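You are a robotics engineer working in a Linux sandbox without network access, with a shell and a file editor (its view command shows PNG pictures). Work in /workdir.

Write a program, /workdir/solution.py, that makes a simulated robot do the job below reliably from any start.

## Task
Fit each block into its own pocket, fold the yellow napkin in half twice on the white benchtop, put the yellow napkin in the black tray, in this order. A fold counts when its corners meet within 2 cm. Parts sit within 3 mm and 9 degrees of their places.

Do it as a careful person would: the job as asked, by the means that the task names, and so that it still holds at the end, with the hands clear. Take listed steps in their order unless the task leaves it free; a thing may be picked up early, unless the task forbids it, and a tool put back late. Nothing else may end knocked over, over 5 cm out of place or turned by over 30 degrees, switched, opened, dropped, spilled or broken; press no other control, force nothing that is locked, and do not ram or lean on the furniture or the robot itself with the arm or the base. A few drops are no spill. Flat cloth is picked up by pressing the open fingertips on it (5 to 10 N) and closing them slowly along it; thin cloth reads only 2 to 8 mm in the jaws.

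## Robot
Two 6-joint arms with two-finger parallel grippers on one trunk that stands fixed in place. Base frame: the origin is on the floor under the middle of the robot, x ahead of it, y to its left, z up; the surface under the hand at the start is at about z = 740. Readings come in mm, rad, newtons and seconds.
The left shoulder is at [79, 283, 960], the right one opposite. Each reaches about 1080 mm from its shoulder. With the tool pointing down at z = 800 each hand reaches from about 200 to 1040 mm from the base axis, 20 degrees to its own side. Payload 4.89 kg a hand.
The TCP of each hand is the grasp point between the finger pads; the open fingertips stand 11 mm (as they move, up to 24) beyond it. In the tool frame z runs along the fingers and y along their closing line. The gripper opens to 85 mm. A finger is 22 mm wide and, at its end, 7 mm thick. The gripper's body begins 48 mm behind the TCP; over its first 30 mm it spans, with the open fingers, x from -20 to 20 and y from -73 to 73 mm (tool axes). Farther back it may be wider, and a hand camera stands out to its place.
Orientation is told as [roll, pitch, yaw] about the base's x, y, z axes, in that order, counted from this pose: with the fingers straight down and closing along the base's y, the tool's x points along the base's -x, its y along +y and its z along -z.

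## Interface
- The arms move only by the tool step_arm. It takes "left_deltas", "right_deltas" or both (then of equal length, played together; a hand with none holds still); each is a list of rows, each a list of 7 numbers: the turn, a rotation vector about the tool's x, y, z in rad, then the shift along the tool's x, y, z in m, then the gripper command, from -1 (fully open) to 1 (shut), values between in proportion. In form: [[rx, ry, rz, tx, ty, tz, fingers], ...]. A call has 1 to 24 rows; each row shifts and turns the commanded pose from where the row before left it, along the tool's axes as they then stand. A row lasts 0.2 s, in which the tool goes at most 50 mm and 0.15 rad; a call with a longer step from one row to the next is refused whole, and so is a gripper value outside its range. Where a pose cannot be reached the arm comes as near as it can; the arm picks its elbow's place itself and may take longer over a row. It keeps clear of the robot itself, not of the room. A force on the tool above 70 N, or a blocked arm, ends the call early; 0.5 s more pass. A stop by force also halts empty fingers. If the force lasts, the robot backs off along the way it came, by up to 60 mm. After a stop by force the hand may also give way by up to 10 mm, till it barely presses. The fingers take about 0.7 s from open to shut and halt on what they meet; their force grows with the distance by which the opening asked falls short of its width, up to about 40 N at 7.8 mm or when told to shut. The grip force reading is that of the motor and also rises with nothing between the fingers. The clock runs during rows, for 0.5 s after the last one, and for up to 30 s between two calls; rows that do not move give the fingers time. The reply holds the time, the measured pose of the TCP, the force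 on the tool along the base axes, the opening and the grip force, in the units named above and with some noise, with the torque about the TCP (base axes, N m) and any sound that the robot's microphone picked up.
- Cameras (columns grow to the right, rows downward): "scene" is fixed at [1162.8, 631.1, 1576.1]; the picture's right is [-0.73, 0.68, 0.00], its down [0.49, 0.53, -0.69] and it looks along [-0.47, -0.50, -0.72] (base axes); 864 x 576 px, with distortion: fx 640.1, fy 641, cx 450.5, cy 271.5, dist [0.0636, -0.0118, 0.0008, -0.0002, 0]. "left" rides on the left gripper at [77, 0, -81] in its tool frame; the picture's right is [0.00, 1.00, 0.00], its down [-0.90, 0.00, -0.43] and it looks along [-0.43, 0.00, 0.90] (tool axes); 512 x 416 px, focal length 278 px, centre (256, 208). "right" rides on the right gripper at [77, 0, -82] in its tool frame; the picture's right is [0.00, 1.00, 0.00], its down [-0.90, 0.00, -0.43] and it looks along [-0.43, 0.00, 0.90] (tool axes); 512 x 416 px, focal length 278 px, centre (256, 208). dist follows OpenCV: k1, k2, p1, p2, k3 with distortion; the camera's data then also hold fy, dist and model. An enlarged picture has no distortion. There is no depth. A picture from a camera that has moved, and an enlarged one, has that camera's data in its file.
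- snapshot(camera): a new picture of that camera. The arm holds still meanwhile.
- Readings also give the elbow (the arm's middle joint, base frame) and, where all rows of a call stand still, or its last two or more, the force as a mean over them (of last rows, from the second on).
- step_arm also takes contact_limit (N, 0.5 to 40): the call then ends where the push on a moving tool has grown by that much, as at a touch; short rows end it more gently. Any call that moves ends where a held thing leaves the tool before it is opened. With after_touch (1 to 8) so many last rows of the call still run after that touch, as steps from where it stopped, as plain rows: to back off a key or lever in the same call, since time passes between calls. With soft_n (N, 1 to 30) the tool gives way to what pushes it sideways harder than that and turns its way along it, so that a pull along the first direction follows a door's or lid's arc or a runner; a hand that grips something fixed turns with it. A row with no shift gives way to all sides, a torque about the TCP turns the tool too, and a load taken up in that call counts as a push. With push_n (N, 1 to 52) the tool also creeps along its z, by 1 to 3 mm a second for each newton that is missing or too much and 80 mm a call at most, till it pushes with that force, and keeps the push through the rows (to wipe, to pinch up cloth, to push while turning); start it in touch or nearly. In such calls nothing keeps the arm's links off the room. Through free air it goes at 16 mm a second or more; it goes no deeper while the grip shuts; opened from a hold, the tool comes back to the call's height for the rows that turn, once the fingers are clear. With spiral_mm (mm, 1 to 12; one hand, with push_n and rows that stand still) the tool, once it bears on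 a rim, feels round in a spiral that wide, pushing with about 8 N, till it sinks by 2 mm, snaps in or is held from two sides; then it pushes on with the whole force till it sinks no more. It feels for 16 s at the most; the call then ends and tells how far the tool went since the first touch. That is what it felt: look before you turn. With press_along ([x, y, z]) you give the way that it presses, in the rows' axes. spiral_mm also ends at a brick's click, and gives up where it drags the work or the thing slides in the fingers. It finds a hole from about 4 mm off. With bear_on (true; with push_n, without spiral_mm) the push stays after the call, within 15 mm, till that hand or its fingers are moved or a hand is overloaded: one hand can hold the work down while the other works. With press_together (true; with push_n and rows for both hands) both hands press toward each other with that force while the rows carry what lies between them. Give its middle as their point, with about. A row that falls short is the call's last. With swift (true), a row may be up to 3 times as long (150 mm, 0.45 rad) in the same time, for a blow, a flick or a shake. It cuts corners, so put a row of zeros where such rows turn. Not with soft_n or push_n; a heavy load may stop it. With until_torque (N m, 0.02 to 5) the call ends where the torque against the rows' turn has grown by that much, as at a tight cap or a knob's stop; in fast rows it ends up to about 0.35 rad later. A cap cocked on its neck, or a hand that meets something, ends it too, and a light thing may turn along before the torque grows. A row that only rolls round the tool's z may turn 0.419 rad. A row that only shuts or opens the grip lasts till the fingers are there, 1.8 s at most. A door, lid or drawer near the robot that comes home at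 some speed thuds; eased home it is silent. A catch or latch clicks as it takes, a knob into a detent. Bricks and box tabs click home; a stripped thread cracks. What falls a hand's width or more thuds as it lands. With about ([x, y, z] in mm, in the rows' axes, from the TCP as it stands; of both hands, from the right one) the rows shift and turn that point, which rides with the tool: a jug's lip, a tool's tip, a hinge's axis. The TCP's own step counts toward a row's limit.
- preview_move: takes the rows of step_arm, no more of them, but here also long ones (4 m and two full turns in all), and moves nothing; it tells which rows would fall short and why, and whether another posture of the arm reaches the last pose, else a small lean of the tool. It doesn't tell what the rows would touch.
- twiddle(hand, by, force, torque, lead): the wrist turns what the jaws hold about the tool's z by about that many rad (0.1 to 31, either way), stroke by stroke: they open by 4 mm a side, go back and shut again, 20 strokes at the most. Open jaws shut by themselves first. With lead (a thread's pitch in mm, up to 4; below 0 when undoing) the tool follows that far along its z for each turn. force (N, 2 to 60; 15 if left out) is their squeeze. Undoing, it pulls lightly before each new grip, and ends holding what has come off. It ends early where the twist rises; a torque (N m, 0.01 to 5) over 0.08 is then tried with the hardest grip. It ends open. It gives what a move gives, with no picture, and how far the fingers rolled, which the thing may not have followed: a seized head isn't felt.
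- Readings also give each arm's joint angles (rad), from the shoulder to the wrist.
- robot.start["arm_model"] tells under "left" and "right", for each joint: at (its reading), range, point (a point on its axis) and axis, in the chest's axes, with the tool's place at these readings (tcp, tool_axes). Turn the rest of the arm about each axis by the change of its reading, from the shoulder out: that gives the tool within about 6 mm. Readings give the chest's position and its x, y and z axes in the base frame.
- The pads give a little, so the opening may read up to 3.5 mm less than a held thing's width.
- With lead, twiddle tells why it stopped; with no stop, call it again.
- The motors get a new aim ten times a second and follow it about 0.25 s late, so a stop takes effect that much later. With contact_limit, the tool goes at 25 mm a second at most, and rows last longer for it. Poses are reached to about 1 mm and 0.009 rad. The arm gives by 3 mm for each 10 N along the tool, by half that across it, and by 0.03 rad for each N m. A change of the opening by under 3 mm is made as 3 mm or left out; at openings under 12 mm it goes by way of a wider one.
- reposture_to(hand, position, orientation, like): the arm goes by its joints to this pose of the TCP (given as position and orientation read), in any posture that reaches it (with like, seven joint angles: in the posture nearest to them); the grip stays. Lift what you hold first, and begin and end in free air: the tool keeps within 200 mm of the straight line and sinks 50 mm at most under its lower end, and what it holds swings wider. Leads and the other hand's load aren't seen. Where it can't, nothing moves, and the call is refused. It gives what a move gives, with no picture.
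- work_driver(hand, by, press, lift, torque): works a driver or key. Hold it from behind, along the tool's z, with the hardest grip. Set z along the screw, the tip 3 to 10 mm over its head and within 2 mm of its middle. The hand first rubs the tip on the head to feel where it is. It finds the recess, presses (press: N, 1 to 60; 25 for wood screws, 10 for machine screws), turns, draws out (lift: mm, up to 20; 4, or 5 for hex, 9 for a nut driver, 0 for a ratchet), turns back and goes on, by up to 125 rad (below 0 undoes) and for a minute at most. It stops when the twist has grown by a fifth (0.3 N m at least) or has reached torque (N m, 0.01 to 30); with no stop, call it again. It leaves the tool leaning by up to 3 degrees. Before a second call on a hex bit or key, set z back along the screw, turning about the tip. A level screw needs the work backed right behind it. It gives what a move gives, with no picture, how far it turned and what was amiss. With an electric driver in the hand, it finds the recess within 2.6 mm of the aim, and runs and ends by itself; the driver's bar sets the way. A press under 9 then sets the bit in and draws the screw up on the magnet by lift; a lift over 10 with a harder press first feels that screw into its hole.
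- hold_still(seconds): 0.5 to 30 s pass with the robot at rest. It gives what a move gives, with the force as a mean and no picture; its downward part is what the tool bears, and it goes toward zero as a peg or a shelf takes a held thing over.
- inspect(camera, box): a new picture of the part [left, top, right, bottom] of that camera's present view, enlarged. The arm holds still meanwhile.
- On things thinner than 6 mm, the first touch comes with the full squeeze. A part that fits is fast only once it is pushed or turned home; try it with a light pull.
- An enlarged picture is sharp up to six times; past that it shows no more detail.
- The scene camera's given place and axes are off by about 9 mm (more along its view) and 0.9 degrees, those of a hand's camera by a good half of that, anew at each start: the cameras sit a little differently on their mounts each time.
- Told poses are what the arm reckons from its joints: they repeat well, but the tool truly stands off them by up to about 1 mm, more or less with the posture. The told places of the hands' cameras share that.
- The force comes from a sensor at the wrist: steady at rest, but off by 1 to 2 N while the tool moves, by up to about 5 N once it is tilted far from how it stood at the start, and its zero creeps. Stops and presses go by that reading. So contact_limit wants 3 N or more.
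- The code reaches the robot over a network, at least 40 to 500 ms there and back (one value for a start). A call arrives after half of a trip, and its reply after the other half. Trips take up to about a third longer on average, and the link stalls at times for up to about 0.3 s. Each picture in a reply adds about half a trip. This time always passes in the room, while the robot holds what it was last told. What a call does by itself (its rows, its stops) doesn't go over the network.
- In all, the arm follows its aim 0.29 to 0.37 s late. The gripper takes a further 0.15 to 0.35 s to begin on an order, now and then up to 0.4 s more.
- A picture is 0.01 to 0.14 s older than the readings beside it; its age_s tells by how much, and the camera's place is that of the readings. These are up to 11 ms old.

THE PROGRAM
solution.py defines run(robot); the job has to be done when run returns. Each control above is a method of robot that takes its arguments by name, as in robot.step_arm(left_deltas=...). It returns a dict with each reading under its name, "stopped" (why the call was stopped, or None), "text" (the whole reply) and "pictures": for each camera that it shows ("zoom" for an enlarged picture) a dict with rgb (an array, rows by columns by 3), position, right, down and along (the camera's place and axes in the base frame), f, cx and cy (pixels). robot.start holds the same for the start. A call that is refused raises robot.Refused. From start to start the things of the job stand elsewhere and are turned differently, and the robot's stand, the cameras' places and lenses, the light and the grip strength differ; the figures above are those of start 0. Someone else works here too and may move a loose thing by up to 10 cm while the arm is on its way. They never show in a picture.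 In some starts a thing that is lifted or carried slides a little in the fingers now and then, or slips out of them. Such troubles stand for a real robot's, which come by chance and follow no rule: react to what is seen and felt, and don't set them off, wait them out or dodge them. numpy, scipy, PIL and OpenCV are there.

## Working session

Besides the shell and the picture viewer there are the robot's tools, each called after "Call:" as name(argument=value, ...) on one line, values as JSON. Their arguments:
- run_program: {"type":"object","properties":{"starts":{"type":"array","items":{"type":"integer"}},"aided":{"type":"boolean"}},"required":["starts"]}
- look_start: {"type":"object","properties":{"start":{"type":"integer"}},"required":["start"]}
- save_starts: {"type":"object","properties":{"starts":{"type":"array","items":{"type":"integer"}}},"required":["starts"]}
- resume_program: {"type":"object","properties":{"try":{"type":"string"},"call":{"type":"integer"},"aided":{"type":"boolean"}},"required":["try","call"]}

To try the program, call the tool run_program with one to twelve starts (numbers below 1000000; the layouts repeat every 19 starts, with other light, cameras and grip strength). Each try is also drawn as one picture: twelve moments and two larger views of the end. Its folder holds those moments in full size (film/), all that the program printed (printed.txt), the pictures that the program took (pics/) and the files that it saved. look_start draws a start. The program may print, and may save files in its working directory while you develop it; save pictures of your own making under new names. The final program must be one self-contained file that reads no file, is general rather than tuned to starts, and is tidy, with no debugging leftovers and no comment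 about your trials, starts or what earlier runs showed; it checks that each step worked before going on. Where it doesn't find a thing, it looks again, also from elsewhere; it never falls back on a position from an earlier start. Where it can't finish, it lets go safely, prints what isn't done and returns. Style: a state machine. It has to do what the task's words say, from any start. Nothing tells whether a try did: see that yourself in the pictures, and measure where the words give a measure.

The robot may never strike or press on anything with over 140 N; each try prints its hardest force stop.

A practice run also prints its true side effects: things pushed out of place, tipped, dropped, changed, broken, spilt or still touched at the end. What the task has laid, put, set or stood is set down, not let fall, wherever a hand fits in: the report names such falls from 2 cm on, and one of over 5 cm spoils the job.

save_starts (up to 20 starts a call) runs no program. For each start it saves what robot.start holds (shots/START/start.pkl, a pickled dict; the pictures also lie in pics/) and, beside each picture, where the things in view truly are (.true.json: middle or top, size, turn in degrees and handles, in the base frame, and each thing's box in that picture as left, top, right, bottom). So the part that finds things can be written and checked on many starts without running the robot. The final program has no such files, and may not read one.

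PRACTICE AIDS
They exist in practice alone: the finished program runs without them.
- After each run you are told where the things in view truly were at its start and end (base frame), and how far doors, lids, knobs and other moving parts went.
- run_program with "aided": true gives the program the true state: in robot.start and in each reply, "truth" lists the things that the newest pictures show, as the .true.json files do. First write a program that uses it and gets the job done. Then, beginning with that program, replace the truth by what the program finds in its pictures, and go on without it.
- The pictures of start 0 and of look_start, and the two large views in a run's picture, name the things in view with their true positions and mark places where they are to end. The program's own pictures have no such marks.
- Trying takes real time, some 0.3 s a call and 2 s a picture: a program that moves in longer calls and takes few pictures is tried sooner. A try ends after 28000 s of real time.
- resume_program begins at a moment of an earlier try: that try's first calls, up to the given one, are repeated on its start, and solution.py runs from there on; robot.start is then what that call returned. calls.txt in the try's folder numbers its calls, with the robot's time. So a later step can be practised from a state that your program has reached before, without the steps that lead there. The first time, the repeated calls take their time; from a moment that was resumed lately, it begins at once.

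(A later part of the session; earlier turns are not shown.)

```bash
cd /workdir; cat dev/resume521.py dev/w1.py dev/z3.py dev/w2.py; cat dev/hooks.py dev/tail.py mk.sh
```

```text
_D={'model': {'left': {'at': [0.05637, 0.22811, 0.0, 1.54165, 1.77064, 1.57045, 0.0562], 'range': [[-2.96706, 2.96706], [-1.65806, 1.95477], [0.0, 0.0], [0.03491, 2.86234], [-1.15192, 4.76475], [-2.96706, 2.96706], [-3.05433, 3.05433]], 'point': [[60.0, 420.0, 0.0], [52.2, 282.2, 0.0], [52.2, 282.2, 0.0], [155.5, 407.6, 414.0], [539.2, 386.0, 336.5], [532.1, 259.2, 336.5], [632.0, 253.5, 236.6]], 'axis': [[0.0, 0.0, -1.0], [0.0563, 0.9984, 0.0], [0.0, 0.0, 0.0], [0.0563, 0.9984, 0.0], [-0.0563, -0.9984, 0.0], [0.9984, -0.0563, 0.0009], [-0.0008, 0.0003, 1.0]], 'slides': [False, False, False, False, False, False, False], 'tcp': [632.1, 253.5, 94.6], 'tool_axes': [[-1.0, 0.0001, -0.0008], [0.0001, 1.0, -0.0003], [0.0008, -0.0003, -1.0]]}, 'right': {'at': [-0.09495, 0.24051, 0.0, 1.71391, 1.95512, 1.57097, -0.09477], 'range': [[-2.96706, 2.96706], [-1.65806, 1.95477], [0.0, 0.0], [0.03491, 2.86234], [-1.15192, 4.76475], [-2.96706, 2.96706], [-3.05433, 3.05433]], 'point': [[60.0, -420.0, 0.0], [73.1, -282.6, 0.0], [73.1, -282.6, 0.0], [161.4, -422.6, 412.8], [523.3, -457.1, 266.0], [535.3, -330.7, 266.0], [635.0, -340.2, 166.1]], 'axis': [[0.0, 0.0, 1.0], [0.0948, 0.9955, 0.0], [0.0, 0.0, 0.0], [0.0948, 0.9955, 0.0], [-0.0948, -0.9955, 0.0], [-0.9955, 0.0948, -0.0006], [0.0006, -0.0002, -1.0]], 'slides': [False, False, False, False, False, False, False], 'tcp': [635.0, -340.2, 24.1], 'tool_axes': [[-1.0, 0.0001, -0.0006], [0.0001, 1.0, -0.0002], [0.0006, -0.0002, -1.0]]}}, 'chest': [0.1, 0.1, 960.1], 'fix': [[-3.3265528304944127, -0.7284228611250457, -0.35675427953181627], [[0.999994875993356, 0.00038769098928279105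, 0.0031776851211895276], [-0.0003715248396605019, 0.9999869951134364, -0.0050864106493441735], [-0.0031796157513315363, 0.0050852039975870685, 0.9999820152102621]]], 'tints': {'scene': [1.0186335403726707, 1.0272108843537415, 0.9540000000000001], 'left': [1.0870445344129556, 1.008298755186722, 0.9054054054054054]}, 'board': [955.0, 77.0, 40.0], 'tray': [770.0, -521.0]}
def resumed(robot):
    _pk.dump(_D,open('shim.pkl','wb'))
    class P:
        Refused=robot.Refused
        def __getattr__(s,n): return getattr(robot,n)
    p=P(); r=dict(robot.hold_still(seconds=0.5)); pics={}
    for c in ('left','right','scene'):
        q=robot.snapshot(camera=c); pics[c]=q['pictures'][c]; _note(q)
    r.update(arm_model=_D['model'],pictures=pics); r['chest position']=_D['chest']; p.start=r
    job=Job(p); S=job.scene; job.rig.left.fix=Frame(*_D['fix']); S.tints.update({k:np.array(v) for k,v in _D['tints'].items()})
    S.board=Frame([*_D['board'][:2],760],turn(np.radians(_D['board'][2]))); S.tray=Frame([*_D['tray'],740]); S.front=_D['tray'][0]-197; S.seated=set(SHAPES)
    _SC[0]=S; return job
def run(robot):
    resumed(robot).run(State.CHECK_QUARTER)
def truth(job):
    job.rig.call('snapshot',camera='scene'); return own().copy()
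def scoop_axes(inward,p,roll=0.0):
    a=at_height(inward,0); z=a*np.sin(p)-UP*np.cos(p); n=(a*np.cos(p)+UP*np.sin(p))*np.cos(roll)+at_height(left_of(inward),0)*np.sin(roll)
    return np.column_stack([np.cross(-n,z),-n,z])
def scene_look(job,tag,P):
    t=_TAG[0]; _TAG[0]=tag; job.rig.overview(P); _TAG[0]=t; lognap(tag)
def run(robot):
    job=resumed(robot); H,rig=job.napkin_hands,job.rig; job.napkin_hint=np.array([700,-220.]); job.tray_shift=-36
    L,R=rig.arms; sheet=job.see_napkin(); O=truth(job)
    side=sheet.side_facing((-1,0)); weave=sheet.weave(side,4,least=-14); so=np.minimum(weave.lacks[0],0)
    hems,crease=sheet.fold_ends(weave,(NAPKIN_SIDE+so[0]-so[1])/2,17); u=unit(crease-hems); edge=hems-17*u; _TAG[0]='fold_twice'
    def rep(tag):
        Q=truth(job); log('MOVE',tag,np.int32(np.round((Q-O)[:,1]*[-1,-1,1,1])).tolist(),'dx',np.int32(np.round((Q-O)[:,0])).tolist(),[a.opening for a in rig.arms])
    line=heading(u); hold=Hold(np.pi,-RLEAN); rp=tips_at(crease,0,line+hold.yaw,hold.pitch,ROPEN)
    A=scoop_axes(u,P)
    def lp(depth,h): return Frame(at_height(edge+depth*u,BENCH_Z+h)-A[:,1]*(LOPEN/2+7),A).backed(tip_reach(LOPEN))
    L.order,R.order=LOPEN,ROPEN
    rig.travel_both({L:lp(-14,70),R:rp.raised(70)}); rig.go({L:[lp(-14,45)],R:[rp.raised(35)]},step=20,rest=2); H.holds={R:hold}
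    H.close_along([R],H.press({R:rp},12)); rig.play({R:[R.still()]*2})
    r0=R.pose; t0=tip_of(R); box=prism(np.array([edge-70,edge+70,crease]),740,800)
    for lift,tip in STAGES:
        rp=(Frame(t0,spin(tip*at_height(left_of(u),0)))@r0.shifted(-t0)).raised(lift)
        rig.go({R:[rp],L:[lp(-22,LOW)]},step=8,rest=2); _TAG[0]='t1'; rig.view(L,prism(np.array([edge-(0,60),edge+(50,60)]),740,790))
    hold=Hold(np.pi,-RLEAN-tip)
    rig.go({L:[lp(DEPTH,LOW)]},step=6,rest=1)
    rows=[]
    for L.order in (*np.arange(LOPEN-8,10,-8),0,0,0): rows.append(L.still())
    rig.play({L:rows}); log('MOVE left jaws',L.opening); _TAG[0]='t2'; rig.view(L)
    lt,rt=tip_of(L),tip_of(R); here=station_at(lt,rt,rt[2]-BENCH_Z); up=lt[2]-rt[2]
    def poses(st,roll):
        al=towards(st.line); share=np.sin(roll)
        tip=at_height(st.middle-al*st.span/2+left_of(al)*AHEAD*share,BENCH_Z+st.height+UPW*(1-share)+3*share)
        return {L:Frame(tip,scoop_axes(al,P,roll)).backed(tip_reach(0)),R:H.poses(st,{R:hold})[R]}
    def carry(sts,step):
        ps=[poses(s,-s.tilt/0.45*ROLL) for s in sts]; rig.go({a:[q[a] for q in ps] for a in (L,R)},step)
    sts=H.fold_stations(here.span,ROPEN); lift=lift_to(here,sts[0])
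    carry([here._replace(height=here.height+20),lift[0]],(10,20)); carry(lift[1:],25)
    c=sts[0].middle; scene_look(job,'t3',prism(np.array([c-100,c+100]),760,1000)); log('MOVE jaws',L.opening,R.opening)
    carry(sts,15); c=sts[-1].middle; scene_look(job,'t4',prism(np.array([c-(190,100),c+100]),740,800))
    rig.set_fingers({L:16,R:22}); out=at_height(-towards(ACROSS),0)
    rig.go({L:[L.pose.backed(12).shifted(out*20),L.pose.backed(12).shifted(out*40).raised(80)]},step=(6,20))
    H.slip_off((AWAY,0),ROPEN/2); job.napkin_hint=np.array([730,-220.])
    _TAG[0]='check_quarter'; job.see_napkin(); after(job)
def stow2(job,height,tilt,end_tilt,shift=0):
    H,rig=job.napkin_hands,job.rig; sheet=job.sheet; outward=sheet.outward(sheet.side_facing((0,-1))); rig.park(rig.left)
    edge=sheet.cloth.rim(sheet.corners.mean(0)+shift*sheet.outward(sheet.side_facing((-1,0))),outward); inward=-outward; _TAG[0]='stow'
    tray,arm=job.scene.tray,rig.right
    way=min(map(towards,tray.yaw+np.arange(4)*np.pi/2),key=lambda way: way@inward)
    line,rim,last=heading(left_of(inward)),-TRAY_HALF,TRAY_HALF-22-GATHER_DEPTH
    path=[(rim-10,height,tilt),(rim+40,height,tilt),(last-40,0.6*height,(tilt+end_tilt)/2),(last,TRAY_FLOOR+8,end_tilt)]
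    stations=[Station(tray.p[:2]+way*run-(shift,0),heading(way)+ACROSS,0,h,-t) for run,h,t in path]
    options=H.hold_options(arm,edge+20*inward,line,[stations[0],stations[-1]],FOLD_OPENING,(0,),ANY_LEAN[:3])
    H.gather(arm,min(options,key=lambda o:o[0])[1],edge,inward,2.0); tip=tip_of(arm)[:2]
    rise=[Station(tip-6*inward,line,0,14,-0.2*tilt),Station(tip-0.6*height*inward,line,0,height-4,-tilt)]
    for part in (rise,stations[:2],stations[2:3],stations[3:]):
        H.carry(part,step=10); t=_TAG[0]; _TAG[0]='h_stow'; p=tip_of(arm); rig.overview(prism(np.array([p[:2]+(110,170),p[:2]-(110,40)]),740,800)); _TAG[0]=t
    rig.set_fingers({arm:26}); H.withdraw(8*at_height(way,0)+25*UP)
    job.napkin_hint=tray.p[:2]; _TAG[0]='check_tray'; job.see_napkin()
P=0.85; LOPEN=48; ROPEN=70; RLEAN=0.1; STAGES=[(26,0)]; LOW=1.5; DEPTH=14; AHEAD=24; UPW=20; ROLL=1.4
def after(job):
    stow2(job,55,0.0,0.0)
# ---- dev hooks
import builtins as _b, traceback as _tbk, pickle as _pk, time as _time, os as _os
_LOG=open('log.txt','w'); _T0=_time.time(); _N=[0]; _TRUTH={}; _NOW=[0.0]
def log(*a):
    _b.print('[%d %.0fs/%.0f]'%(_N[0],_NOW[0],_time.time()-_T0),*[np.round(x,2).tolist() if isinstance(x,(np.ndarray,float,np.floating)) else x for x in a],file=_LOG,flush=True)
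def _note(r):
    for t in r.get('truth',[]) or []: _TRUTH[t['name']]=t
_call=Rig.call
def _logged(self,control,**kw):
    _N[0]+=1
    r=_call(self,control,**kw); _note(r); _NOW[0]=r.get('t') or _NOW[0]
    if control not in('snapshot','inspect'):
        arms=[a for a in self.arms if a.name+'_deltas' in kw]
        extra=[l for l in r['text'].split('\n') if not l.startswith(('t:','left_','right_','chest','left joints','right joints'))]
        log(' ',control,max([len(v) for k,v in kw.items() if k.endswith('deltas')]+[0]),{k:v for k,v in kw.items() if not k.endswith('deltas')} or '',
            *['%s p%s a%s f%s t%.2f w%.1f'%(a.name[0],a.pose.p.tolist(),tool_angles(a.pose).round(3).tolist(),a.force.round(1).tolist(),a.torque[0],a.opening) for a in arms],*[e[:200] for e in extra])
    else:
        name=list(r['pictures'])[0]; d=dict(r['pictures'][name]); 
        d['rgb']=cv2.imencode('.png',d['rgb'])[1]
        _os.makedirs('k',exist_ok=True)
        _pk.dump(dict(data=d,camera=kw['camera'],truth=r.get('truth'),reply={k:v for k,v in self.reply.items() if k not in('pictures','text','truth')},
                      fix={a.name:(a.fix.p,a.fix.R) for a in self.arms},mount={a.name:(a.mount.p,a.mount.R) for a in self.arms},tag=_TAG[0],tint=_SC[0].tints.get(kw['camera']) if _SC[0] else None),open('k/%03d.pkl'%_N[0],'wb'))
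        log('  pic',kw['camera'],_TAG[0])
    return r
_TAG=['']
Rig.call=_logged
_init=Rig.__init__
def _init2(self,robot):
    _init(self,robot); _note(robot.start); log('begin',_time.strftime('%H:%M:%S'))
Rig.__init__=_init2
def print(*a): log('PRINT',*a)
def _tb(sh):
    t=_TRUTH.get(sh.name+' block')
    if not t: return None
    R=turn(np.radians(t['yaw'])); c=(sh.section.max(0)+sh.section.min(0))/2
    return Frame(np.array(t['centre'])-R@at_height(c,0),R)
_SC=[None]
def _wrapstate(name):
    f=getattr(Job,name)
    def g(self):
        _SC[0]=self.scene; _TAG[0]=name; h=self.block_hand
        log('STATE',name,h.shape.name if h.shape and 'block' in name else '')
        r=f(self)
        if name=='choose_block' and r is State.TAKE_BLOCK: log('GRIP',h.shape.name,'pocket' if h.for_pocket else 'STAGE','w',h.grip.width,'cost',h.grip.cost,np.degrees(tool_angles(h.grip.hold)).round())
        if name=='find_blocks': log('FOUND',len(self.scene.seated),{s.name[:4]:(round(float(length(f.p-_tb(s).p)),1) if _tb(s) else '?') for s,f in self.scene.loose.items()})
        return r
    setattr(Job,name,g)
for _s in State:
    if hasattr(Job,_s.name.lower()): _wrapstate(_s.name.lower())
_ch=BlockHand.check_hold
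def _ch2(self,p,c):
    e=self.held(); old=self.hold; _ch(self,p,c); t=_tb(self.shape)
    log('HOLD',self.shape.name,'CHANGED' if self.hold is not old else 'kept','now-exp',self.held().p-e.p,np.degrees(rotvec_of(self.held().R@e.R.T)).round(),'true-exp',(t.p-e.p) if t else '',_TRUTH.get(self.shape.name+' block',{}).get('tilt'))
BlockHand.check_hold=_ch2
_tr=Scene.track
def _tr2(self,shape,least):
    f=self.loose[shape]; r=_tr(self,shape,least); t=_tb(shape)
    log('TRACK',shape.name,least,'LOST' if r is None else 'ok','true-last',(t.p-f.p) if t else '', 'true-seen',(t.p-r.p) if t and r else ''); return r
Scene.track=_tr2
def nap(): return _TRUTH['yellow napkin']
def own(): return np.array(nap()['own_corners'])
def lognap(tag):
    n=nap(); O=own(); log('NAP',tag,np.int32(O).tolist(),'open',n['lies_open'],'top',n['top_z'])
def gaps(tag):
    O=own(); D=length(O[:,None]-O); log('GAPS',tag,np.int32(D[np.triu_indices(4,1)]).tolist(),'MAX %.0f'%D.max())
_sn=Job.see_napkin
def _sn2(self):
    s=_sn(self); c=s.cloth; aided='yellow napkin' in _TRUTH
    if aided: lognap(_TAG[0])
    log('CLOTH area',c.area/340**2,'sides',np.int32(length(s.sides)),'misfit %.0f'%s.misfit,'hems',[(int(h.span),sum(h.cornered)) for h in c.hems[:4]])
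    try:
        if c.area>0.7*340**2: log('LACKS',[np.int32(np.round(s.weave(k,5).lacks[:,0])).tolist() for k in range(4)],[bool(s.open_from(k)) for k in range(4)])
        if _TAG[0]=='check_half':
            k=s.side_facing((-1,0)); log('LEDGES',self.pale_on_top,np.int32(np.round(s.weave(k+1,5,self.pale_on_top,-24).lacks.T*[[-1],[1]])).tolist(),'along',np.int32(np.round(s.weave(k,4,least=-14).lacks.T)).tolist())
        if _TAG[0]=='check_tray': log('TRAY',np.int32(self.scene.tray.local(at_height(s.corners,740))[:,:2]).tolist(),np.int32(np.array(nap()['corners'])-[*_TRUTH['kit tray']['top'][:2],740]).tolist() if aided else '')
    except Exception as e: log('ERR',repr(e))
    if _TAG[0].startswith('check'):
        if aided: gaps(_TAG[0])
        O=own()[:,:2] if aided else s.corners
        if _TAG[0]=='check_half': O=s.corners
        t=_TAG[0]; _TAG[0]='s_'+t; self.rig.overview(prism(np.vstack([s.corners+25,s.corners-25]),740,770)); _TAG[0]=t
    return s
Job.see_napkin=_sn2
def glance(H,tag):
    t=_TAG[0]; _TAG[0]=tag; P=np.array([tip_of(a)[:2] for a in H.holds]); z=max(tip_of(a)[2] for a in H.holds)
    H.rig.overview(prism(np.vstack([P+90,P-90]),740,z+20)); _TAG[0]=t
    if 'yellow napkin' in _TRUTH: lognap(tag)
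_pi=NapkinHands.pinch
def _pi2(self,g,*f):
    log('PINCH line %.2f cost %.2f'%(g.line-ACROSS,g.cost),*[(a.name[0],g.places[a].round().tolist(),np.round(h,2).tolist(),'corner at %.0f'%length(own()[:,:2]-g.places[a]).min() if 'yellow napkin' in _TRUTH else '') for a,h in g.holds.items()])
    try: _pi(self,g,*f)
    finally: log('PINCHED',[a.opening for a in g.holds])
    if g.opening>=FOLD_OPENING:
        t=_TAG[0]; _TAG[0]='p_'+t
        for a in g.holds:
            p=tip_of(a); y=a.pose.R[:,1]; self.rig.view(a,np.array([p+70*y,p-70*y,p+UP*30,p-UP*20]))
        _TAG[0]=t
NapkinHands.pinch=_pi2
_ga=NapkinHands.gather
def _ga2(self,arm,*a):
    try: _ga(self,arm,*a)
    finally: log('GATHERED',arm.opening)
    t=_TAG[0]; _TAG[0]='p_'+t; p=tip_of(arm); y=arm.pose.R[:,1]; self.rig.view(arm,np.array([p+50*y,p-50*y,p+UP*30,p-UP*20])); _TAG[0]=t
NapkinHands.gather=_ga2
_ha=NapkinHands.hang
def _ha2(self,here,start):
    _ha(self,here,start)
    if _TAG[0]!='spread': glance(self,'h_'+_TAG[0])
NapkinHands.hang=_ha2
_dt=NapkinHands.draw_taut
def _dt2(self,*s):
    r=_dt(self,*s); log('TAUT',r); return r
NapkinHands.draw_taut=_dt2

_tu=NapkinHands.tug
def _tu2(self,g,puller,by):
    log('TUG by %.0f'%by,puller.name[0],*[(a.name[0],g.places[a].round().tolist(),np.round(h,2).tolist()) for a,h in g.holds.items()]); _tu(self,g,puller,by)
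NapkinHands.tug=_tu2
_sm=Job.smooth
def _sm2(self):
    log('SLACK',[[int(s.amount) for s in g] for g in self.sheet.slacks()]); return _sm(self)
Job.smooth=_sm2
_run=run
def run(robot):
    try: _run(robot)
    except Exception as e:
        log('CRASH',_tbk.format_exc()); _b.print('CRASH',repr(e)[:80])
#!/bin/bash
cd /workdir; cat src/p*.py dev/hooks.py "$@" dev/tail.py > solution.py; python3 -m py_compile solution.py && python3 dev/smoke.py
```

```bash
cd /workdir; cat src/p9_job.py; cat src/p5_napkin_sight.py
```

```text
# ---------------------------------------------------------------- the job

class State(Enum):
    SURVEY = auto()
    FIND_BLOCKS = auto()
    CHOOSE_BLOCK = auto()
    TAKE_BLOCK = auto()
    FIT_BLOCK = auto()
    STAGE_BLOCK = auto()
    LOOK_AT_NAPKIN = auto()
    MAKE_ROOM = auto()
    SHAKE_OUT = auto()
    SPREAD = auto()
    SMOOTH = auto()
    FOLD_ONCE = auto()
    CHECK_HALF = auto()
    FOLD_TWICE = auto()
    CHECK_QUARTER = auto()
    STOW = auto()
    CHECK_TRAY = auto()
    DONE = auto()


VISITS_ALLOWED = {State.SURVEY: 3, State.FIND_BLOCKS: 16, State.CHOOSE_BLOCK: 45, State.TAKE_BLOCK: 45,
                  State.FIT_BLOCK: 25, State.STAGE_BLOCK: 12, State.LOOK_AT_NAPKIN: 60, State.MAKE_ROOM: 3,
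                  State.SHAKE_OUT: 3, State.SPREAD: 12, State.SMOOTH: 40, State.FOLD_ONCE: 3, State.CHECK_HALF: 20, State.FOLD_TWICE: 3,
                  State.CHECK_QUARTER: 20, State.STOW: 4, State.CHECK_TRAY: 8}
BLOCK_STATES = (State.FIND_BLOCKS, State.CHOOSE_BLOCK, State.TAKE_BLOCK, State.FIT_BLOCK, State.STAGE_BLOCK)
AFTER_TROUBLE = {State.SURVEY: State.SURVEY, State.CHECK_HALF: State.CHECK_HALF, State.FOLD_TWICE: State.CHECK_HALF,
                 State.CHECK_QUARTER: State.CHECK_QUARTER, State.STOW: State.CHECK_QUARTER,
                 State.CHECK_TRAY: State.CHECK_TRAY, **dict.fromkeys(BLOCK_STATES, State.FIND_BLOCKS)}


class Job:
    """The state machine. Each state's method gives the next state, or raises Trouble."""

    def __init__(self, robot):
        self.rig = Rig(robot)
        self.scene = Scene(self.rig)
        self.block_hand = BlockHand(self.rig, self.scene)
        self.napkin_hands = NapkinHands(self.rig, self.scene)
        self.random = np.random.default_rng(0)
        self.napkin_hint = self.sheet = self.pale_on_top = self.closed_corner = self.pleat = None
        self.tray_shift = 0.0
        self.poor_spreads = self.tugs = 0
        self.stowed = False
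        self.visits = dict.fromkeys(State, 0)

    def run(self, state=State.SURVEY):
        while state is not State.DONE:
            self.visits[state] += 1
            if self.visits[state] > VISITS_ALLOWED[state]:
                break
            try:
                state = getattr(self, state.name.lower())()
            except Trouble as trouble:
                print(f"{state.name}: {trouble}")
                self.free_hands()
                state = AFTER_TROUBLE.get(state, State.LOOK_AT_NAPKIN)
        self.free_hands()
        self.report(state)

    def report(self, state):
        undone = [f"the {shape.name} block is not in its pocket" for shape in SHAPES if shape not in self.scene.seated]
        if not self.stowed:
            undone.append("the napkin is not in the tray, folded twice")
        print(f"Gave up at {state.name}: {'; '.join(undone)}." if undone else "Done.")

    def free_hands(self):
        """Set down whatever is held, and lift the hands clear."""
        hand = self.block_hand
        try:
            if hand.hold is not None and hand.arm.opening > 8:
                hand.set_aside()
            hand.hold = None
            self.napkin_hands.put_down()
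        except Trouble as trouble:
            print(f"letting go: {trouble}")

    def survey(self):
        scene = self.scene
        self.rig.park(self.rig.right)
        scene.find_board()
        scene.calibrate()
        scene.find_front()
        scene.find_napkin()
        if scene.tray is None:
            scene.find_tray()
        return State.FIND_BLOCKS

    def find_blocks(self):
        scene = self.scene
        self.rig.left.order = FULL_OPENING
        scene.loose = {}
        scene.check_pockets()
        if len(scene.seated) == len(SHAPES):
            return State.DONE if self.stowed else State.LOOK_AT_NAPKIN
        scene.find_blocks()
        return State.CHOOSE_BLOCK

    def choose_block(self):
        if not self.scene.loose:
            return State.FIND_BLOCKS
        self.block_hand.plan()
        return State.TAKE_BLOCK

    def take_block(self):
        hand = self.block_hand
        if hand.take():
            return State.FIT_BLOCK if hand.for_pocket else State.STAGE_BLOCK
        self.scene.refind(hand.shape)
        return State.CHOOSE_BLOCK if hand.shape in self.scene.loose else State.FIND_BLOCKS

    def fit_block(self):
        hand = self.block_hand
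        if not hand.fit():
            raise Trouble(f"the {hand.shape.name} block will not go into its pocket")
        return State.CHOOSE_BLOCK if hand.check_seated() else State.FIND_BLOCKS

    def stage_block(self):
        self.block_hand.set_down(self.block_hand.grip.goal)
        return State.CHOOSE_BLOCK

    def see_napkin(self):
        self.rig.left.order = FULL_OPENING
        self.rig.park(self.rig.right)
        hint, self.napkin_hint = self.napkin_hint, None
        self.sheet = Sheet(self.scene.find_napkin(hint))
        return self.sheet

    def look_at_napkin(self):
        sheet = self.see_napkin()
        if self.napkin_hands.lane()[1] < 8 and not self.tray_shift:
            return State.MAKE_ROOM
        if self.tugs and sheet.cloth.area > 0.72 * NAPKIN_SIDE ** 2 or any(sheet.open_from(side) for side in range(4)):
            return State.SMOOTH
        self.poor_spreads = self.poor_spreads + 1 if sheet.cloth.area < 0.6 * NAPKIN_SIDE ** 2 else 0
        return State.SHAKE_OUT if self.poor_spreads > 4 else State.SPREAD

    def make_room(self):
        self.tray_shift = -min(42.0, 2 * (16 - self.napkin_hands.lane()[1]))
        self.napkin_hands.shift_tray(self.tray_shift)
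        return State.LOOK_AT_NAPKIN

    def shake_out(self):
        cloth, hands = self.scene.napkin, self.napkin_hands
        spots = sorted(pinch_spots(cloth, self.scene.front), key=lambda spot: -spot.cornered - spot.worth - self.random.random())
        inner = [spot.place + 10 * unit(cloth.middle - spot.place) for spot in spots]
        if self.closed_corner is not None:
            inner.sort(key=lambda place: -length(place - self.closed_corner))
        self.napkin_hint, self.poor_spreads, self.closed_corner = hands.lane()[0], 0, None
        hands.shake_out(inner + [cloth.middle])
        return State.LOOK_AT_NAPKIN

    def spread(self):
        scene, hands = self.scene, self.napkin_hands
        doubt = min(4 + 2 * self.visits[State.SPREAD], 25)
        plan = hands.plan_spread(spreading_pairs(scene.napkin, scene.front, hands.let_go_at.values(), self.random, doubt))
        if plan is None:
            return State.SHAKE_OUT
        self.napkin_hint, self.tugs = hands.lane()[0], 0
        hands.spread(*plan)
        self.pleat = np.mean(list(hands.let_go_at.values()), 0)
        return State.LOOK_AT_NAPKIN

    def smooth(self):
        """Draw out the pleat that the spreading has left, and then square the weave."""
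        hands, pleat = self.napkin_hands, self.sheet.cloth.middle if self.pleat is None else self.pleat
        edge, diagonal = (max(slacks, key=lambda slack: slack.amount) for slacks in self.sheet.slacks())
        if edge.amount < 8 + self.tugs and diagonal.amount < 4 + self.tugs / 2:
            return State.FOLD_ONCE
        slack = edge if edge.amount >= 8 + self.tugs else diagonal
        anchor, place = sorted(slack.ends, key=lambda end: -length(end - pleat))
        plan = self.tugs < 7 and hands.plan_tug(anchor, place, slack.amount + 6)
        if not plan:
            return State.SPREAD
        self.tugs += 1
        hands.tug(*plan, slack.amount + 6)
        return State.LOOK_AT_NAPKIN

    def fold_once(self):
        sheet, hands, plans = self.sheet, self.napkin_hands, []
        for side, on_top in product(range(4), (True, False)):
            weave = sheet.open_from(side)
            if weave:
                ends = sheet.fold_ends(weave, NAPKIN_SIDE / 2, 17)
                grasp = hands.plan_fold(*(ends[::-1] if on_top else ends), FOLD_OPENING)
                if grasp:
                    cost = grasp.cost + 0.2 * abs(wrap(grasp.line - ACROSS)) + 0.05 * weave.lacks[:, int(not on_top)].max()
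                    plans.append((cost, grasp, weave.pale_first == on_top))
        if not plans:
            return State.SPREAD
        _, grasp, self.pale_on_top = min(plans, key=lambda plan: plan[0])
        self.napkin_hint = hands.lane()[0] - (NAPKIN_SIDE / 4, 0)
        hands.fold(grasp)
        return State.CHECK_HALF

    def check_half(self):
        sheet = self.see_napkin()
        side = sheet.side_facing((-1, 0))
        if not sheet.measures(NAPKIN_SIDE - 3, NAPKIN_SIDE / 2, 16, side):
            return State.SPREAD
        return State.FOLD_TWICE

    def fold_twice(self):
        sheet, hands = self.sheet, self.napkin_hands
        side = sheet.side_facing((-1, 0))
        weave = sheet.weave(side, 4, least=-14)
        sticking_out = np.minimum(weave.lacks[0], 0)
        hems, crease = sheet.fold_ends(weave, (NAPKIN_SIDE + sticking_out[0] - sticking_out[1]) / 2, 17)
        grasp = hands.plan_fold(hems, crease, BOTH_LAYERS_OPENING)
        if grasp is None:
            return State.SPREAD
        self.napkin_hint = hands.lane()[0] - (NAPKIN_SIDE / 8, 0)
        hands.fold(grasp, first=self.rig.right)
        self.closed_corner = hands.let_go_at[self.rig.right]
        return State.CHECK_QUARTER

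    def check_quarter(self):
        sheet = self.see_napkin()
        return State.STOW if sheet.measures(NAPKIN_SIDE / 2 + 5, NAPKIN_SIDE / 2 + 5, 25) else State.SHAKE_OUT

    def stow(self):
        sheet, hands = self.sheet, self.napkin_hands
        if self.tray_shift:
            hands.shift_tray(-self.tray_shift)
            self.tray_shift = 0.0
            return State.CHECK_QUARTER
        outward = sheet.outward(sheet.side_facing((0, -1)))
        self.rig.park(self.rig.left)
        hands.stow(sheet.cloth.rim(sheet.corners.mean(0), outward), -outward)
        self.napkin_hint = self.scene.tray.p[:2]
        return State.CHECK_TRAY

    def check_tray(self):
        cloth = self.see_napkin().cloth
        beyond = outside_by(TRAY_OUTLINE, self.scene.tray.local(at_height(cloth.outline, BENCH_Z))[:, :2]).max()
        self.stowed = beyond < 20 and cloth.area < 0.32 * NAPKIN_SIDE ** 2
        return State.FIND_BLOCKS if self.stowed else State.SHAKE_OUT


def run(robot):
    Job(robot).run()
# ---------------------------------------------------------------- seeing the tray and the bench

TRAY_HALF = 120.0
TRAY_HEIGHT = 30.0
TRAY_FLOOR = 4.0
TRAY_OUTLINE = quad(TRAY_HALF, TRAY_HALF, TRAY_HALF)
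TRAY_POINTS = np.vstack([at_height(np.linspace(a, b, 48), z) for z in (8, 19, TRAY_HEIGHT)
                         for a, b in zip(TRAY_OUTLINE, np.roll(TRAY_OUTLINE, -1, 0))])
TRAY = namedtuple("Solid", "corners")(np.vstack([at_height(TRAY_OUTLINE, TRAY_HEIGHT), at_height(grown(TRAY_OUTLINE, -4), 0)]))


def spot_tray(picture, colours):
    """The frame at the middle of the tray's underside, from a dark square in a lighter surround; None if
    there is none in view."""
    dark = colours.bright < 0.42 * np.percentile(colours.bright, 95)
    layer = WORKSPACE.draw(picture, np.where(dark, 1, -1), BENCH_Z + 0.7 * TRAY_HEIGHT)
    offsets = Plan((-216, -216), (217, 217), WORKSPACE.cell).places
    best = (1.4, None)
    for yaw in np.radians(np.arange(-45, 45, 3)):
        out = np.abs(offsets @ turn(yaw)[:2, :2]).max(-1) - TRAY_HALF
        inner, outer = (out <= 0) & (out > -60), (out > 0) & (out < 28)
        score = cv2.filter2D(layer, -1, inner / inner.sum() - outer / outer.sum(), borderType=cv2.BORDER_CONSTANT)
        if score.max() > best[0]:
            best = (score.max(), Frame(at_height(WORKSPACE.places.reshape(-1, 2)[score.argmax()], BENCH_Z), turn(yaw)))
    return best[1]


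def track_tray(picture, colours, last, hidden=None):
    """The tray's exact frame, from where it last stood or else from a search of the picture."""
    for guess in (last, spot_tray(picture, colours)):
        if guess is not None:
            fit = fit_block(picture, TRAY, guess, on_level(8, 0.05), (12, 8, 5, 3), hidden)
            if fit.support > 0.5 and fit.error < 1.5:
                return fit.frame
    return None


def bench_front(picture, colours):
    """The x at which the white benchtop begins; None if its front edge is not in view."""
    bright = WORKSPACE.draw(picture, colours.bright / np.percentile(colours.bright, 95))
    pale = (WORKSPACE.draw(picture, colours.bench()) > 0.5) & (bright > 0.45)
    first = pale.argmax(0)
    before = bright[np.maximum(first - 5, 0), np.arange(len(first))]
    rows = first[(first > 5) & (before > 0) & (before < 0.3)]
    votes = np.convolve(np.bincount(rows, minlength=8), np.ones(7), "same")
    if votes.max() < 75:
        return None
    return float(WORKSPACE.low[0] + WORKSPACE.cell * (np.median(rows[np.abs(rows - votes.argmax()) <= 4]) - 0.5))


# ---------------------------------------------------------------- seeing the napkin

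NAPKIN_SIDE = 340.0
NAPKIN_HUE = 46.0
PLAID_PITCH = 34.0
PLAID_STRIPE = 10.0
OUTLINE_STEP = 2.5
FLAT_SIDE = 335.0

Hem = namedtuple("Hem", "points span cornered")
Slack = namedtuple("Slack", "amount ends")


def yellowness(colours):
    """Saturation in the napkin's hue; shading leaves it alone."""
    off = np.abs((colours.hue - NAPKIN_HUE + 180) % 360 - 180)
    lit = np.clip(colours.bright / np.percentile(colours.bright, 95) * (1 + 2 * colours.saturation) * 8 - 2.4, 0, 1)
    return np.float32(colours.saturation * lit * np.clip((17 + 0.9 / (colours.saturation + 0.01) - off) / 5, 0, 1))


def signed_area(polygon):
    return float((left_of(polygon) * np.roll(polygon, -1, 0)).sum() / 2)


def resampled(loop, step):
    loop = np.vstack([loop, loop[:1]])
    run = np.r_[0, np.cumsum(length(np.diff(loop, axis=0)))]
    return np.column_stack([np.interp(np.arange(0, run[-1], step), run, c) for c in loop.T])


def stretches(flags):
    """The index ranges in which a closed chain of flags is set."""
    shift = int(np.argmin(flags))
    labels, count = ndimage.label(np.roll(flags, -shift))
    return [np.flatnonzero(labels == k + 1) + shift for k in range(count)]


def see_cloth(picture, colours, plan, excluded):
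    """The napkin in a picture, or None."""
    yellow = plan.draw(picture, yellowness(colours) * ~excluded, BENCH_Z + 2)
    near = cv2.dilate(yellow, disc(4 / plan.cell))
    mask = morph(yellow > np.maximum(0.05, 0.3 * near), cv2.MORPH_CLOSE, 10 / plan.cell)
    for part in blobs(morph(mask, cv2.MORPH_OPEN, 2 / plan.cell), 6000 / plan.cell ** 2):
        if np.percentile(yellow[part], 85) > 0.3:
            return Cloth(plan, yellow, ndimage.binary_fill_holes(part), plan.draw(picture, np.ones(excluded.shape), BENCH_Z + 2) > 0.5)
    return None


class Cloth:
    """The napkin as a picture shows it from above: its outline (anticlockwise), area and free hems."""

    def __init__(self, plan, yellow, mask, seen):
        self.plan, self.yellow, self.mask = plan, yellow, mask
        contour = max(cv2.findContours(np.uint8(mask), cv2.RETR_EXTERNAL, cv2.CHAIN_APPROX_NONE)[0], key=len)
        loop = ndimage.gaussian_filter1d(plan.place(contour[:, 0]), 1.5, axis=0, mode="wrap")
        self.outline = resampled(loop if signed_area(loop) > 0 else loop[::-1], OUTLINE_STEP)
        self.area = signed_area(self.outline)
        self.middle = (self.outline.min(0) + self.outline.max(0)) / 2
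        self.whole = bool(plan.read(plan.room(seen), self.outline).min() > 4 + plan.cell)
        self.depth = plan.room(mask)
        self.hems = self.find_hems()

    def bends(self, reach):
        """The angle by which the outline turns at each point, over so many points either way."""
        before = self.outline - np.roll(self.outline, reach, 0)
        after = np.roll(self.outline, -reach, 0) - self.outline
        return np.arctan2((left_of(before) * after).sum(1), (before * after).sum(1))

    def hem_scores(self):
        """How well the plaid inside each point of the outline matches that of a hem, for the hems that
        end in a yellow band and for those that end in a pale one."""
        reach = int(0.5 * PLAID_PITCH / OUTLINE_STEP)
        chain = np.stack([np.roll(self.outline, -k, 0) for k in range(-reach, reach + 1)], 1)
        tangent = unit(chain[:, -1] - chain[:, 0])
        depths = np.arange(4.0, 46.0, 1.5)
        along = np.linspace(-0.5, 0.5, 12, endpoint=False) * PLAID_PITCH
        grid = (chain.mean(1)[:, None, None] + depths[:, None, None] * left_of(tangent)[:, None, None]
                + along[:, None] * tangent[:, None, None])
        profile = self.plan.read(self.yellow, grid).mean(2)
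        inside = self.plan.read(self.mask, grid).mean((1, 2)) > 0.93
        swing = profile.std(1) / np.maximum(profile.mean(1), 0.05)
        profile = unit(profile - profile.mean(1, keepdims=True))
        scores = []
        for stripe_at in (PLAID_PITCH - PLAID_STRIPE / 2, PLAID_STRIPE / 2):
            each = []
            for shift in (-2.5, 0, 2.5):
                off = np.abs((depths - stripe_at - shift + PLAID_PITCH / 2) % PLAID_PITCH - PLAID_PITCH / 2)
                template = np.clip((off - PLAID_STRIPE / 2) / 5, -0.5, 0.5)
                each.append(profile @ unit(template - template.mean()))
            scores.append(np.max(each, 0) * inside * np.clip(swing / 0.22, 0, 1))
        return scores

    def find_hems(self):
        hems = []
        count = len(self.outline)
        for score in self.hem_scores():
            good = (ndimage.median_filter(score, 5, mode="wrap") > 0.75) & (np.abs(self.bends(7)) < 0.6)
            for run in stretches(good):
                if len(run) * OUTLINE_STEP >= 25:
                    (first, starts), (last, ends) = self.hem_end(run[::-1]), self.hem_end(run)
                    points = self.outline[np.arange(first, last + 1) % count]
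                    hems.append(Hem(points, OUTLINE_STEP * (len(points) - 1), (starts, ends)))
        return sorted(hems, key=lambda hem: -hem.span)

    def hem_end(self, run):
        """Follows a hem on for as long as it keeps straight; tells where it ends, and whether in a corner."""
        count, way = len(self.outline), int(np.sign(run[-1] - run[0]))
        last = self.outline[run[-min(len(run), 16):] % count]
        tangent = unit(last[-1] - last[0])
        inward = way * left_of(tangent)
        end = run[-1]
        while abs(end - run[-1]) < 14 and abs((self.outline[(end + way) % count] - last.mean(0)) @ inward) < 3.5:
            end += way
        onward = unit(self.outline[(end + 14 * way) % count] - self.outline[(end + 2 * way) % count])
        return end, bool(onward @ inward > 0.93)

    def rectangle(self):
        """The corners (anticlockwise) of the four-sided figure that runs along most of the outline."""
        corners = cv2.boxPoints(cv2.minAreaRect(np.float32(self.outline))).astype(float)
        corners = corners if signed_area(corners) > 0 else corners[::-1]
        for tolerance in (25, 10, 5):
            lines = []
            for a, b in zip(corners, np.roll(corners, -1, 0)):
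                along, off = (self.outline - a) @ unit(b - a), (self.outline - a) @ left_of(unit(b - a))
                near = (np.abs(off) < tolerance) & (along > 10) & (along < length(b - a) - 10)
                if near.sum() < 10:
                    return corners
                vx, vy, x, y = cv2.fitLine(np.float32(self.outline[near]), cv2.DIST_HUBER, 0, 0.01, 0.01).ravel()
                lines.append(np.cross((x, y, 1), (x + vx, y + vy, 1)))
            meets = np.cross(np.roll(lines, 1, 0), lines)
            corners = meets[:, :2] / meets[:, 2:]
        return corners

    def misfit(self, corners):
        """How far the outline strays from a figure at the worst, and how far it keeps from its corners."""
        return max(np.abs(outside_by(corners, self.outline)).max(), length(self.outline[:, None] - corners).min(0).max() / 1.4)

    def rim(self, point, way):
        """Where a ray from a point on the cloth leaves it."""
        ray = point + np.arange(0, 1.5 * NAPKIN_SIDE, 0.5)[:, None] * way
        return ray[(self.plan.read(self.mask, ray) > 0.5).argmin()]

    def thread(self, point, way):
        """Places on a line from rim to rim, and the length of cloth up to each, counted from the middle of a pale stripe."""
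        start = self.rim(point, -way)
        run = np.arange(0, max(length(self.rim(point, way) - start), 2.0))
        places = start + run[:, None] * way
        band = np.linspace(-0.5, 0.5, 12, endpoint=False)[:, None] * PLAID_PITCH * left_of(way)
        profile = self.plan.read(self.yellow, places[:, None] + band).mean(1)
        wave = (ndimage.uniform_filter1d(profile, int(PLAID_PITCH)) - profile) * np.exp(-2j * np.pi * run / PLAID_PITCH)
        phase = np.unwrap(np.angle(ndimage.gaussian_filter1d(wave, 16, mode="constant")))
        trusted = np.clip(run, min(45, run[-1] / 2), max(run[-1] - 45, run[-1] / 2))
        return places, run + PLAID_PITCH * np.interp(trusted, run, phase) / (2 * np.pi)


class Weave:
    """Parallel lines across the napkin's top layer, with the length of cloth from the hem at their
    start to each of their places, as the plaid tells it. Of two opposite hems one is pale. `lacks` is
    the cloth that is missing at each line's start and end; below zero, a lower layer sticks out."""

    def __init__(self, cloth, points, way, pale_first, least):
        self.places, counts = zip(*(cloth.thread(point, way) for point in points))
        readings = []
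        for pale in (True, False) if pale_first is None else (pale_first,):
            lengths = [count + (0.5 if pale else -0.5) * PLAID_STRIPE for count in counts]
            lengths = [own - PLAID_PITCH * np.floor((own[0] - least) / PLAID_PITCH) for own in lengths]
            lacks = np.array([(own[0], NAPKIN_SIDE - own[-1]) for own in lengths])
            readings.append((np.abs(lacks[:, 0] - 1).sum(), pale, lengths, lacks))
        _, self.pale_first, self.lengths, self.lacks = min(readings, key=lambda reading: reading[0])

    def place(self, line, cloth_length):
        return self.places[line][np.abs(self.lengths[line] - cloth_length).argmin()]


class Sheet:
    """The napkin as a four-sided figure; side k runs anticlockwise from corner k."""

    def __init__(self, cloth):
        self.cloth = cloth
        self.corners = cloth.rectangle()
        self.sides = np.roll(self.corners, -1, 0) - self.corners
        self.misfit = cloth.misfit(self.corners)

    def way(self, side):
        return unit(self.sides[side % 4] - self.sides[(side + 2) % 4])

    def outward(self, side):
        return -left_of(self.way(side))

    def side_facing(self, direction):
        return max(range(4), key=lambda side: self.outward(side) @ direction)

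    def measures(self, along, across, tolerance, side=0):
        """Whether the figure is a rectangle of this size."""
        sides = np.roll(self.sides, -side, 0)
        square = np.abs((unit(sides) * np.roll(unit(sides), 1, 0)).sum(1)).max() < 0.12
        return square and (np.abs(length(sides).reshape(2, 2) - (along, across)) < tolerance).all()

    def weave(self, side, lines, pale_first=None, least=-8):
        """Lines that run along a side, from near it to near the opposite one."""
        first, last = (self.corners[k % 4] + self.sides[k % 4] / 2 for k in (side, side + 2))
        inset = 24 * unit(last - first)
        return Weave(self.cloth, np.linspace(first + inset, last - inset, lines), self.way(side), pale_first, least)

    def open_from(self, side):
        """The weave along a side if the napkin lies smooth from the hem at that side's start to beyond
        its middle, and no more than a pleat's worth is missing at the far end; else None."""
        if not self.measures(NAPKIN_SIDE - 40, NAPKIN_SIDE - 6, (50, 22), side):
            return None
        along, across = self.weave(side, 5), self.weave(side - 1, 7).lacks[:5]
        smooth = np.abs(along.lacks[:, 0]).max() < 12 and np.abs(np.median(along.lacks[:, 0])) < 6
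        return along if smooth and np.abs(across).max() < 12 and along.lacks[:, 1].max() < 95 else None

    def slacks(self):
        """By how much each edge, and then each diagonal, is shorter than on a flat, square napkin, with places at its ends."""
        edges, diagonals = [], []
        for corner, side in zip(self.corners, self.sides):
            way = unit(side)
            a, b = (self.cloth.rim(corner + side / 2 + 20 * left_of(way), end * way) for end in (-1, 1))
            edges.append(Slack(FLAT_SIDE - length(b - a), (a + 14 * way, b - 14 * way)))
        lines = self.corners[2:] - self.corners[:2]
        for corner, line, other in zip(self.corners, lines, lines[::-1]):
            inset = 35 * unit(line)
            diagonals.append(Slack((length(other) - length(line)) / np.sqrt(2), (corner + inset, corner + line - inset)))
        return edges, diagonals

    def fold_ends(self, weave, cloth_length, inset):
        """Places just inside the two ends of the line across a weave that has so much cloth before it."""
        ends = [weave.place(line, cloth_length) for line in (0, -1)]
        out = unit(ends[0] - ends[1])
        return [self.cloth.rim(end, way) - inset * way for end, way in zip(ends, (out, -out))]
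```

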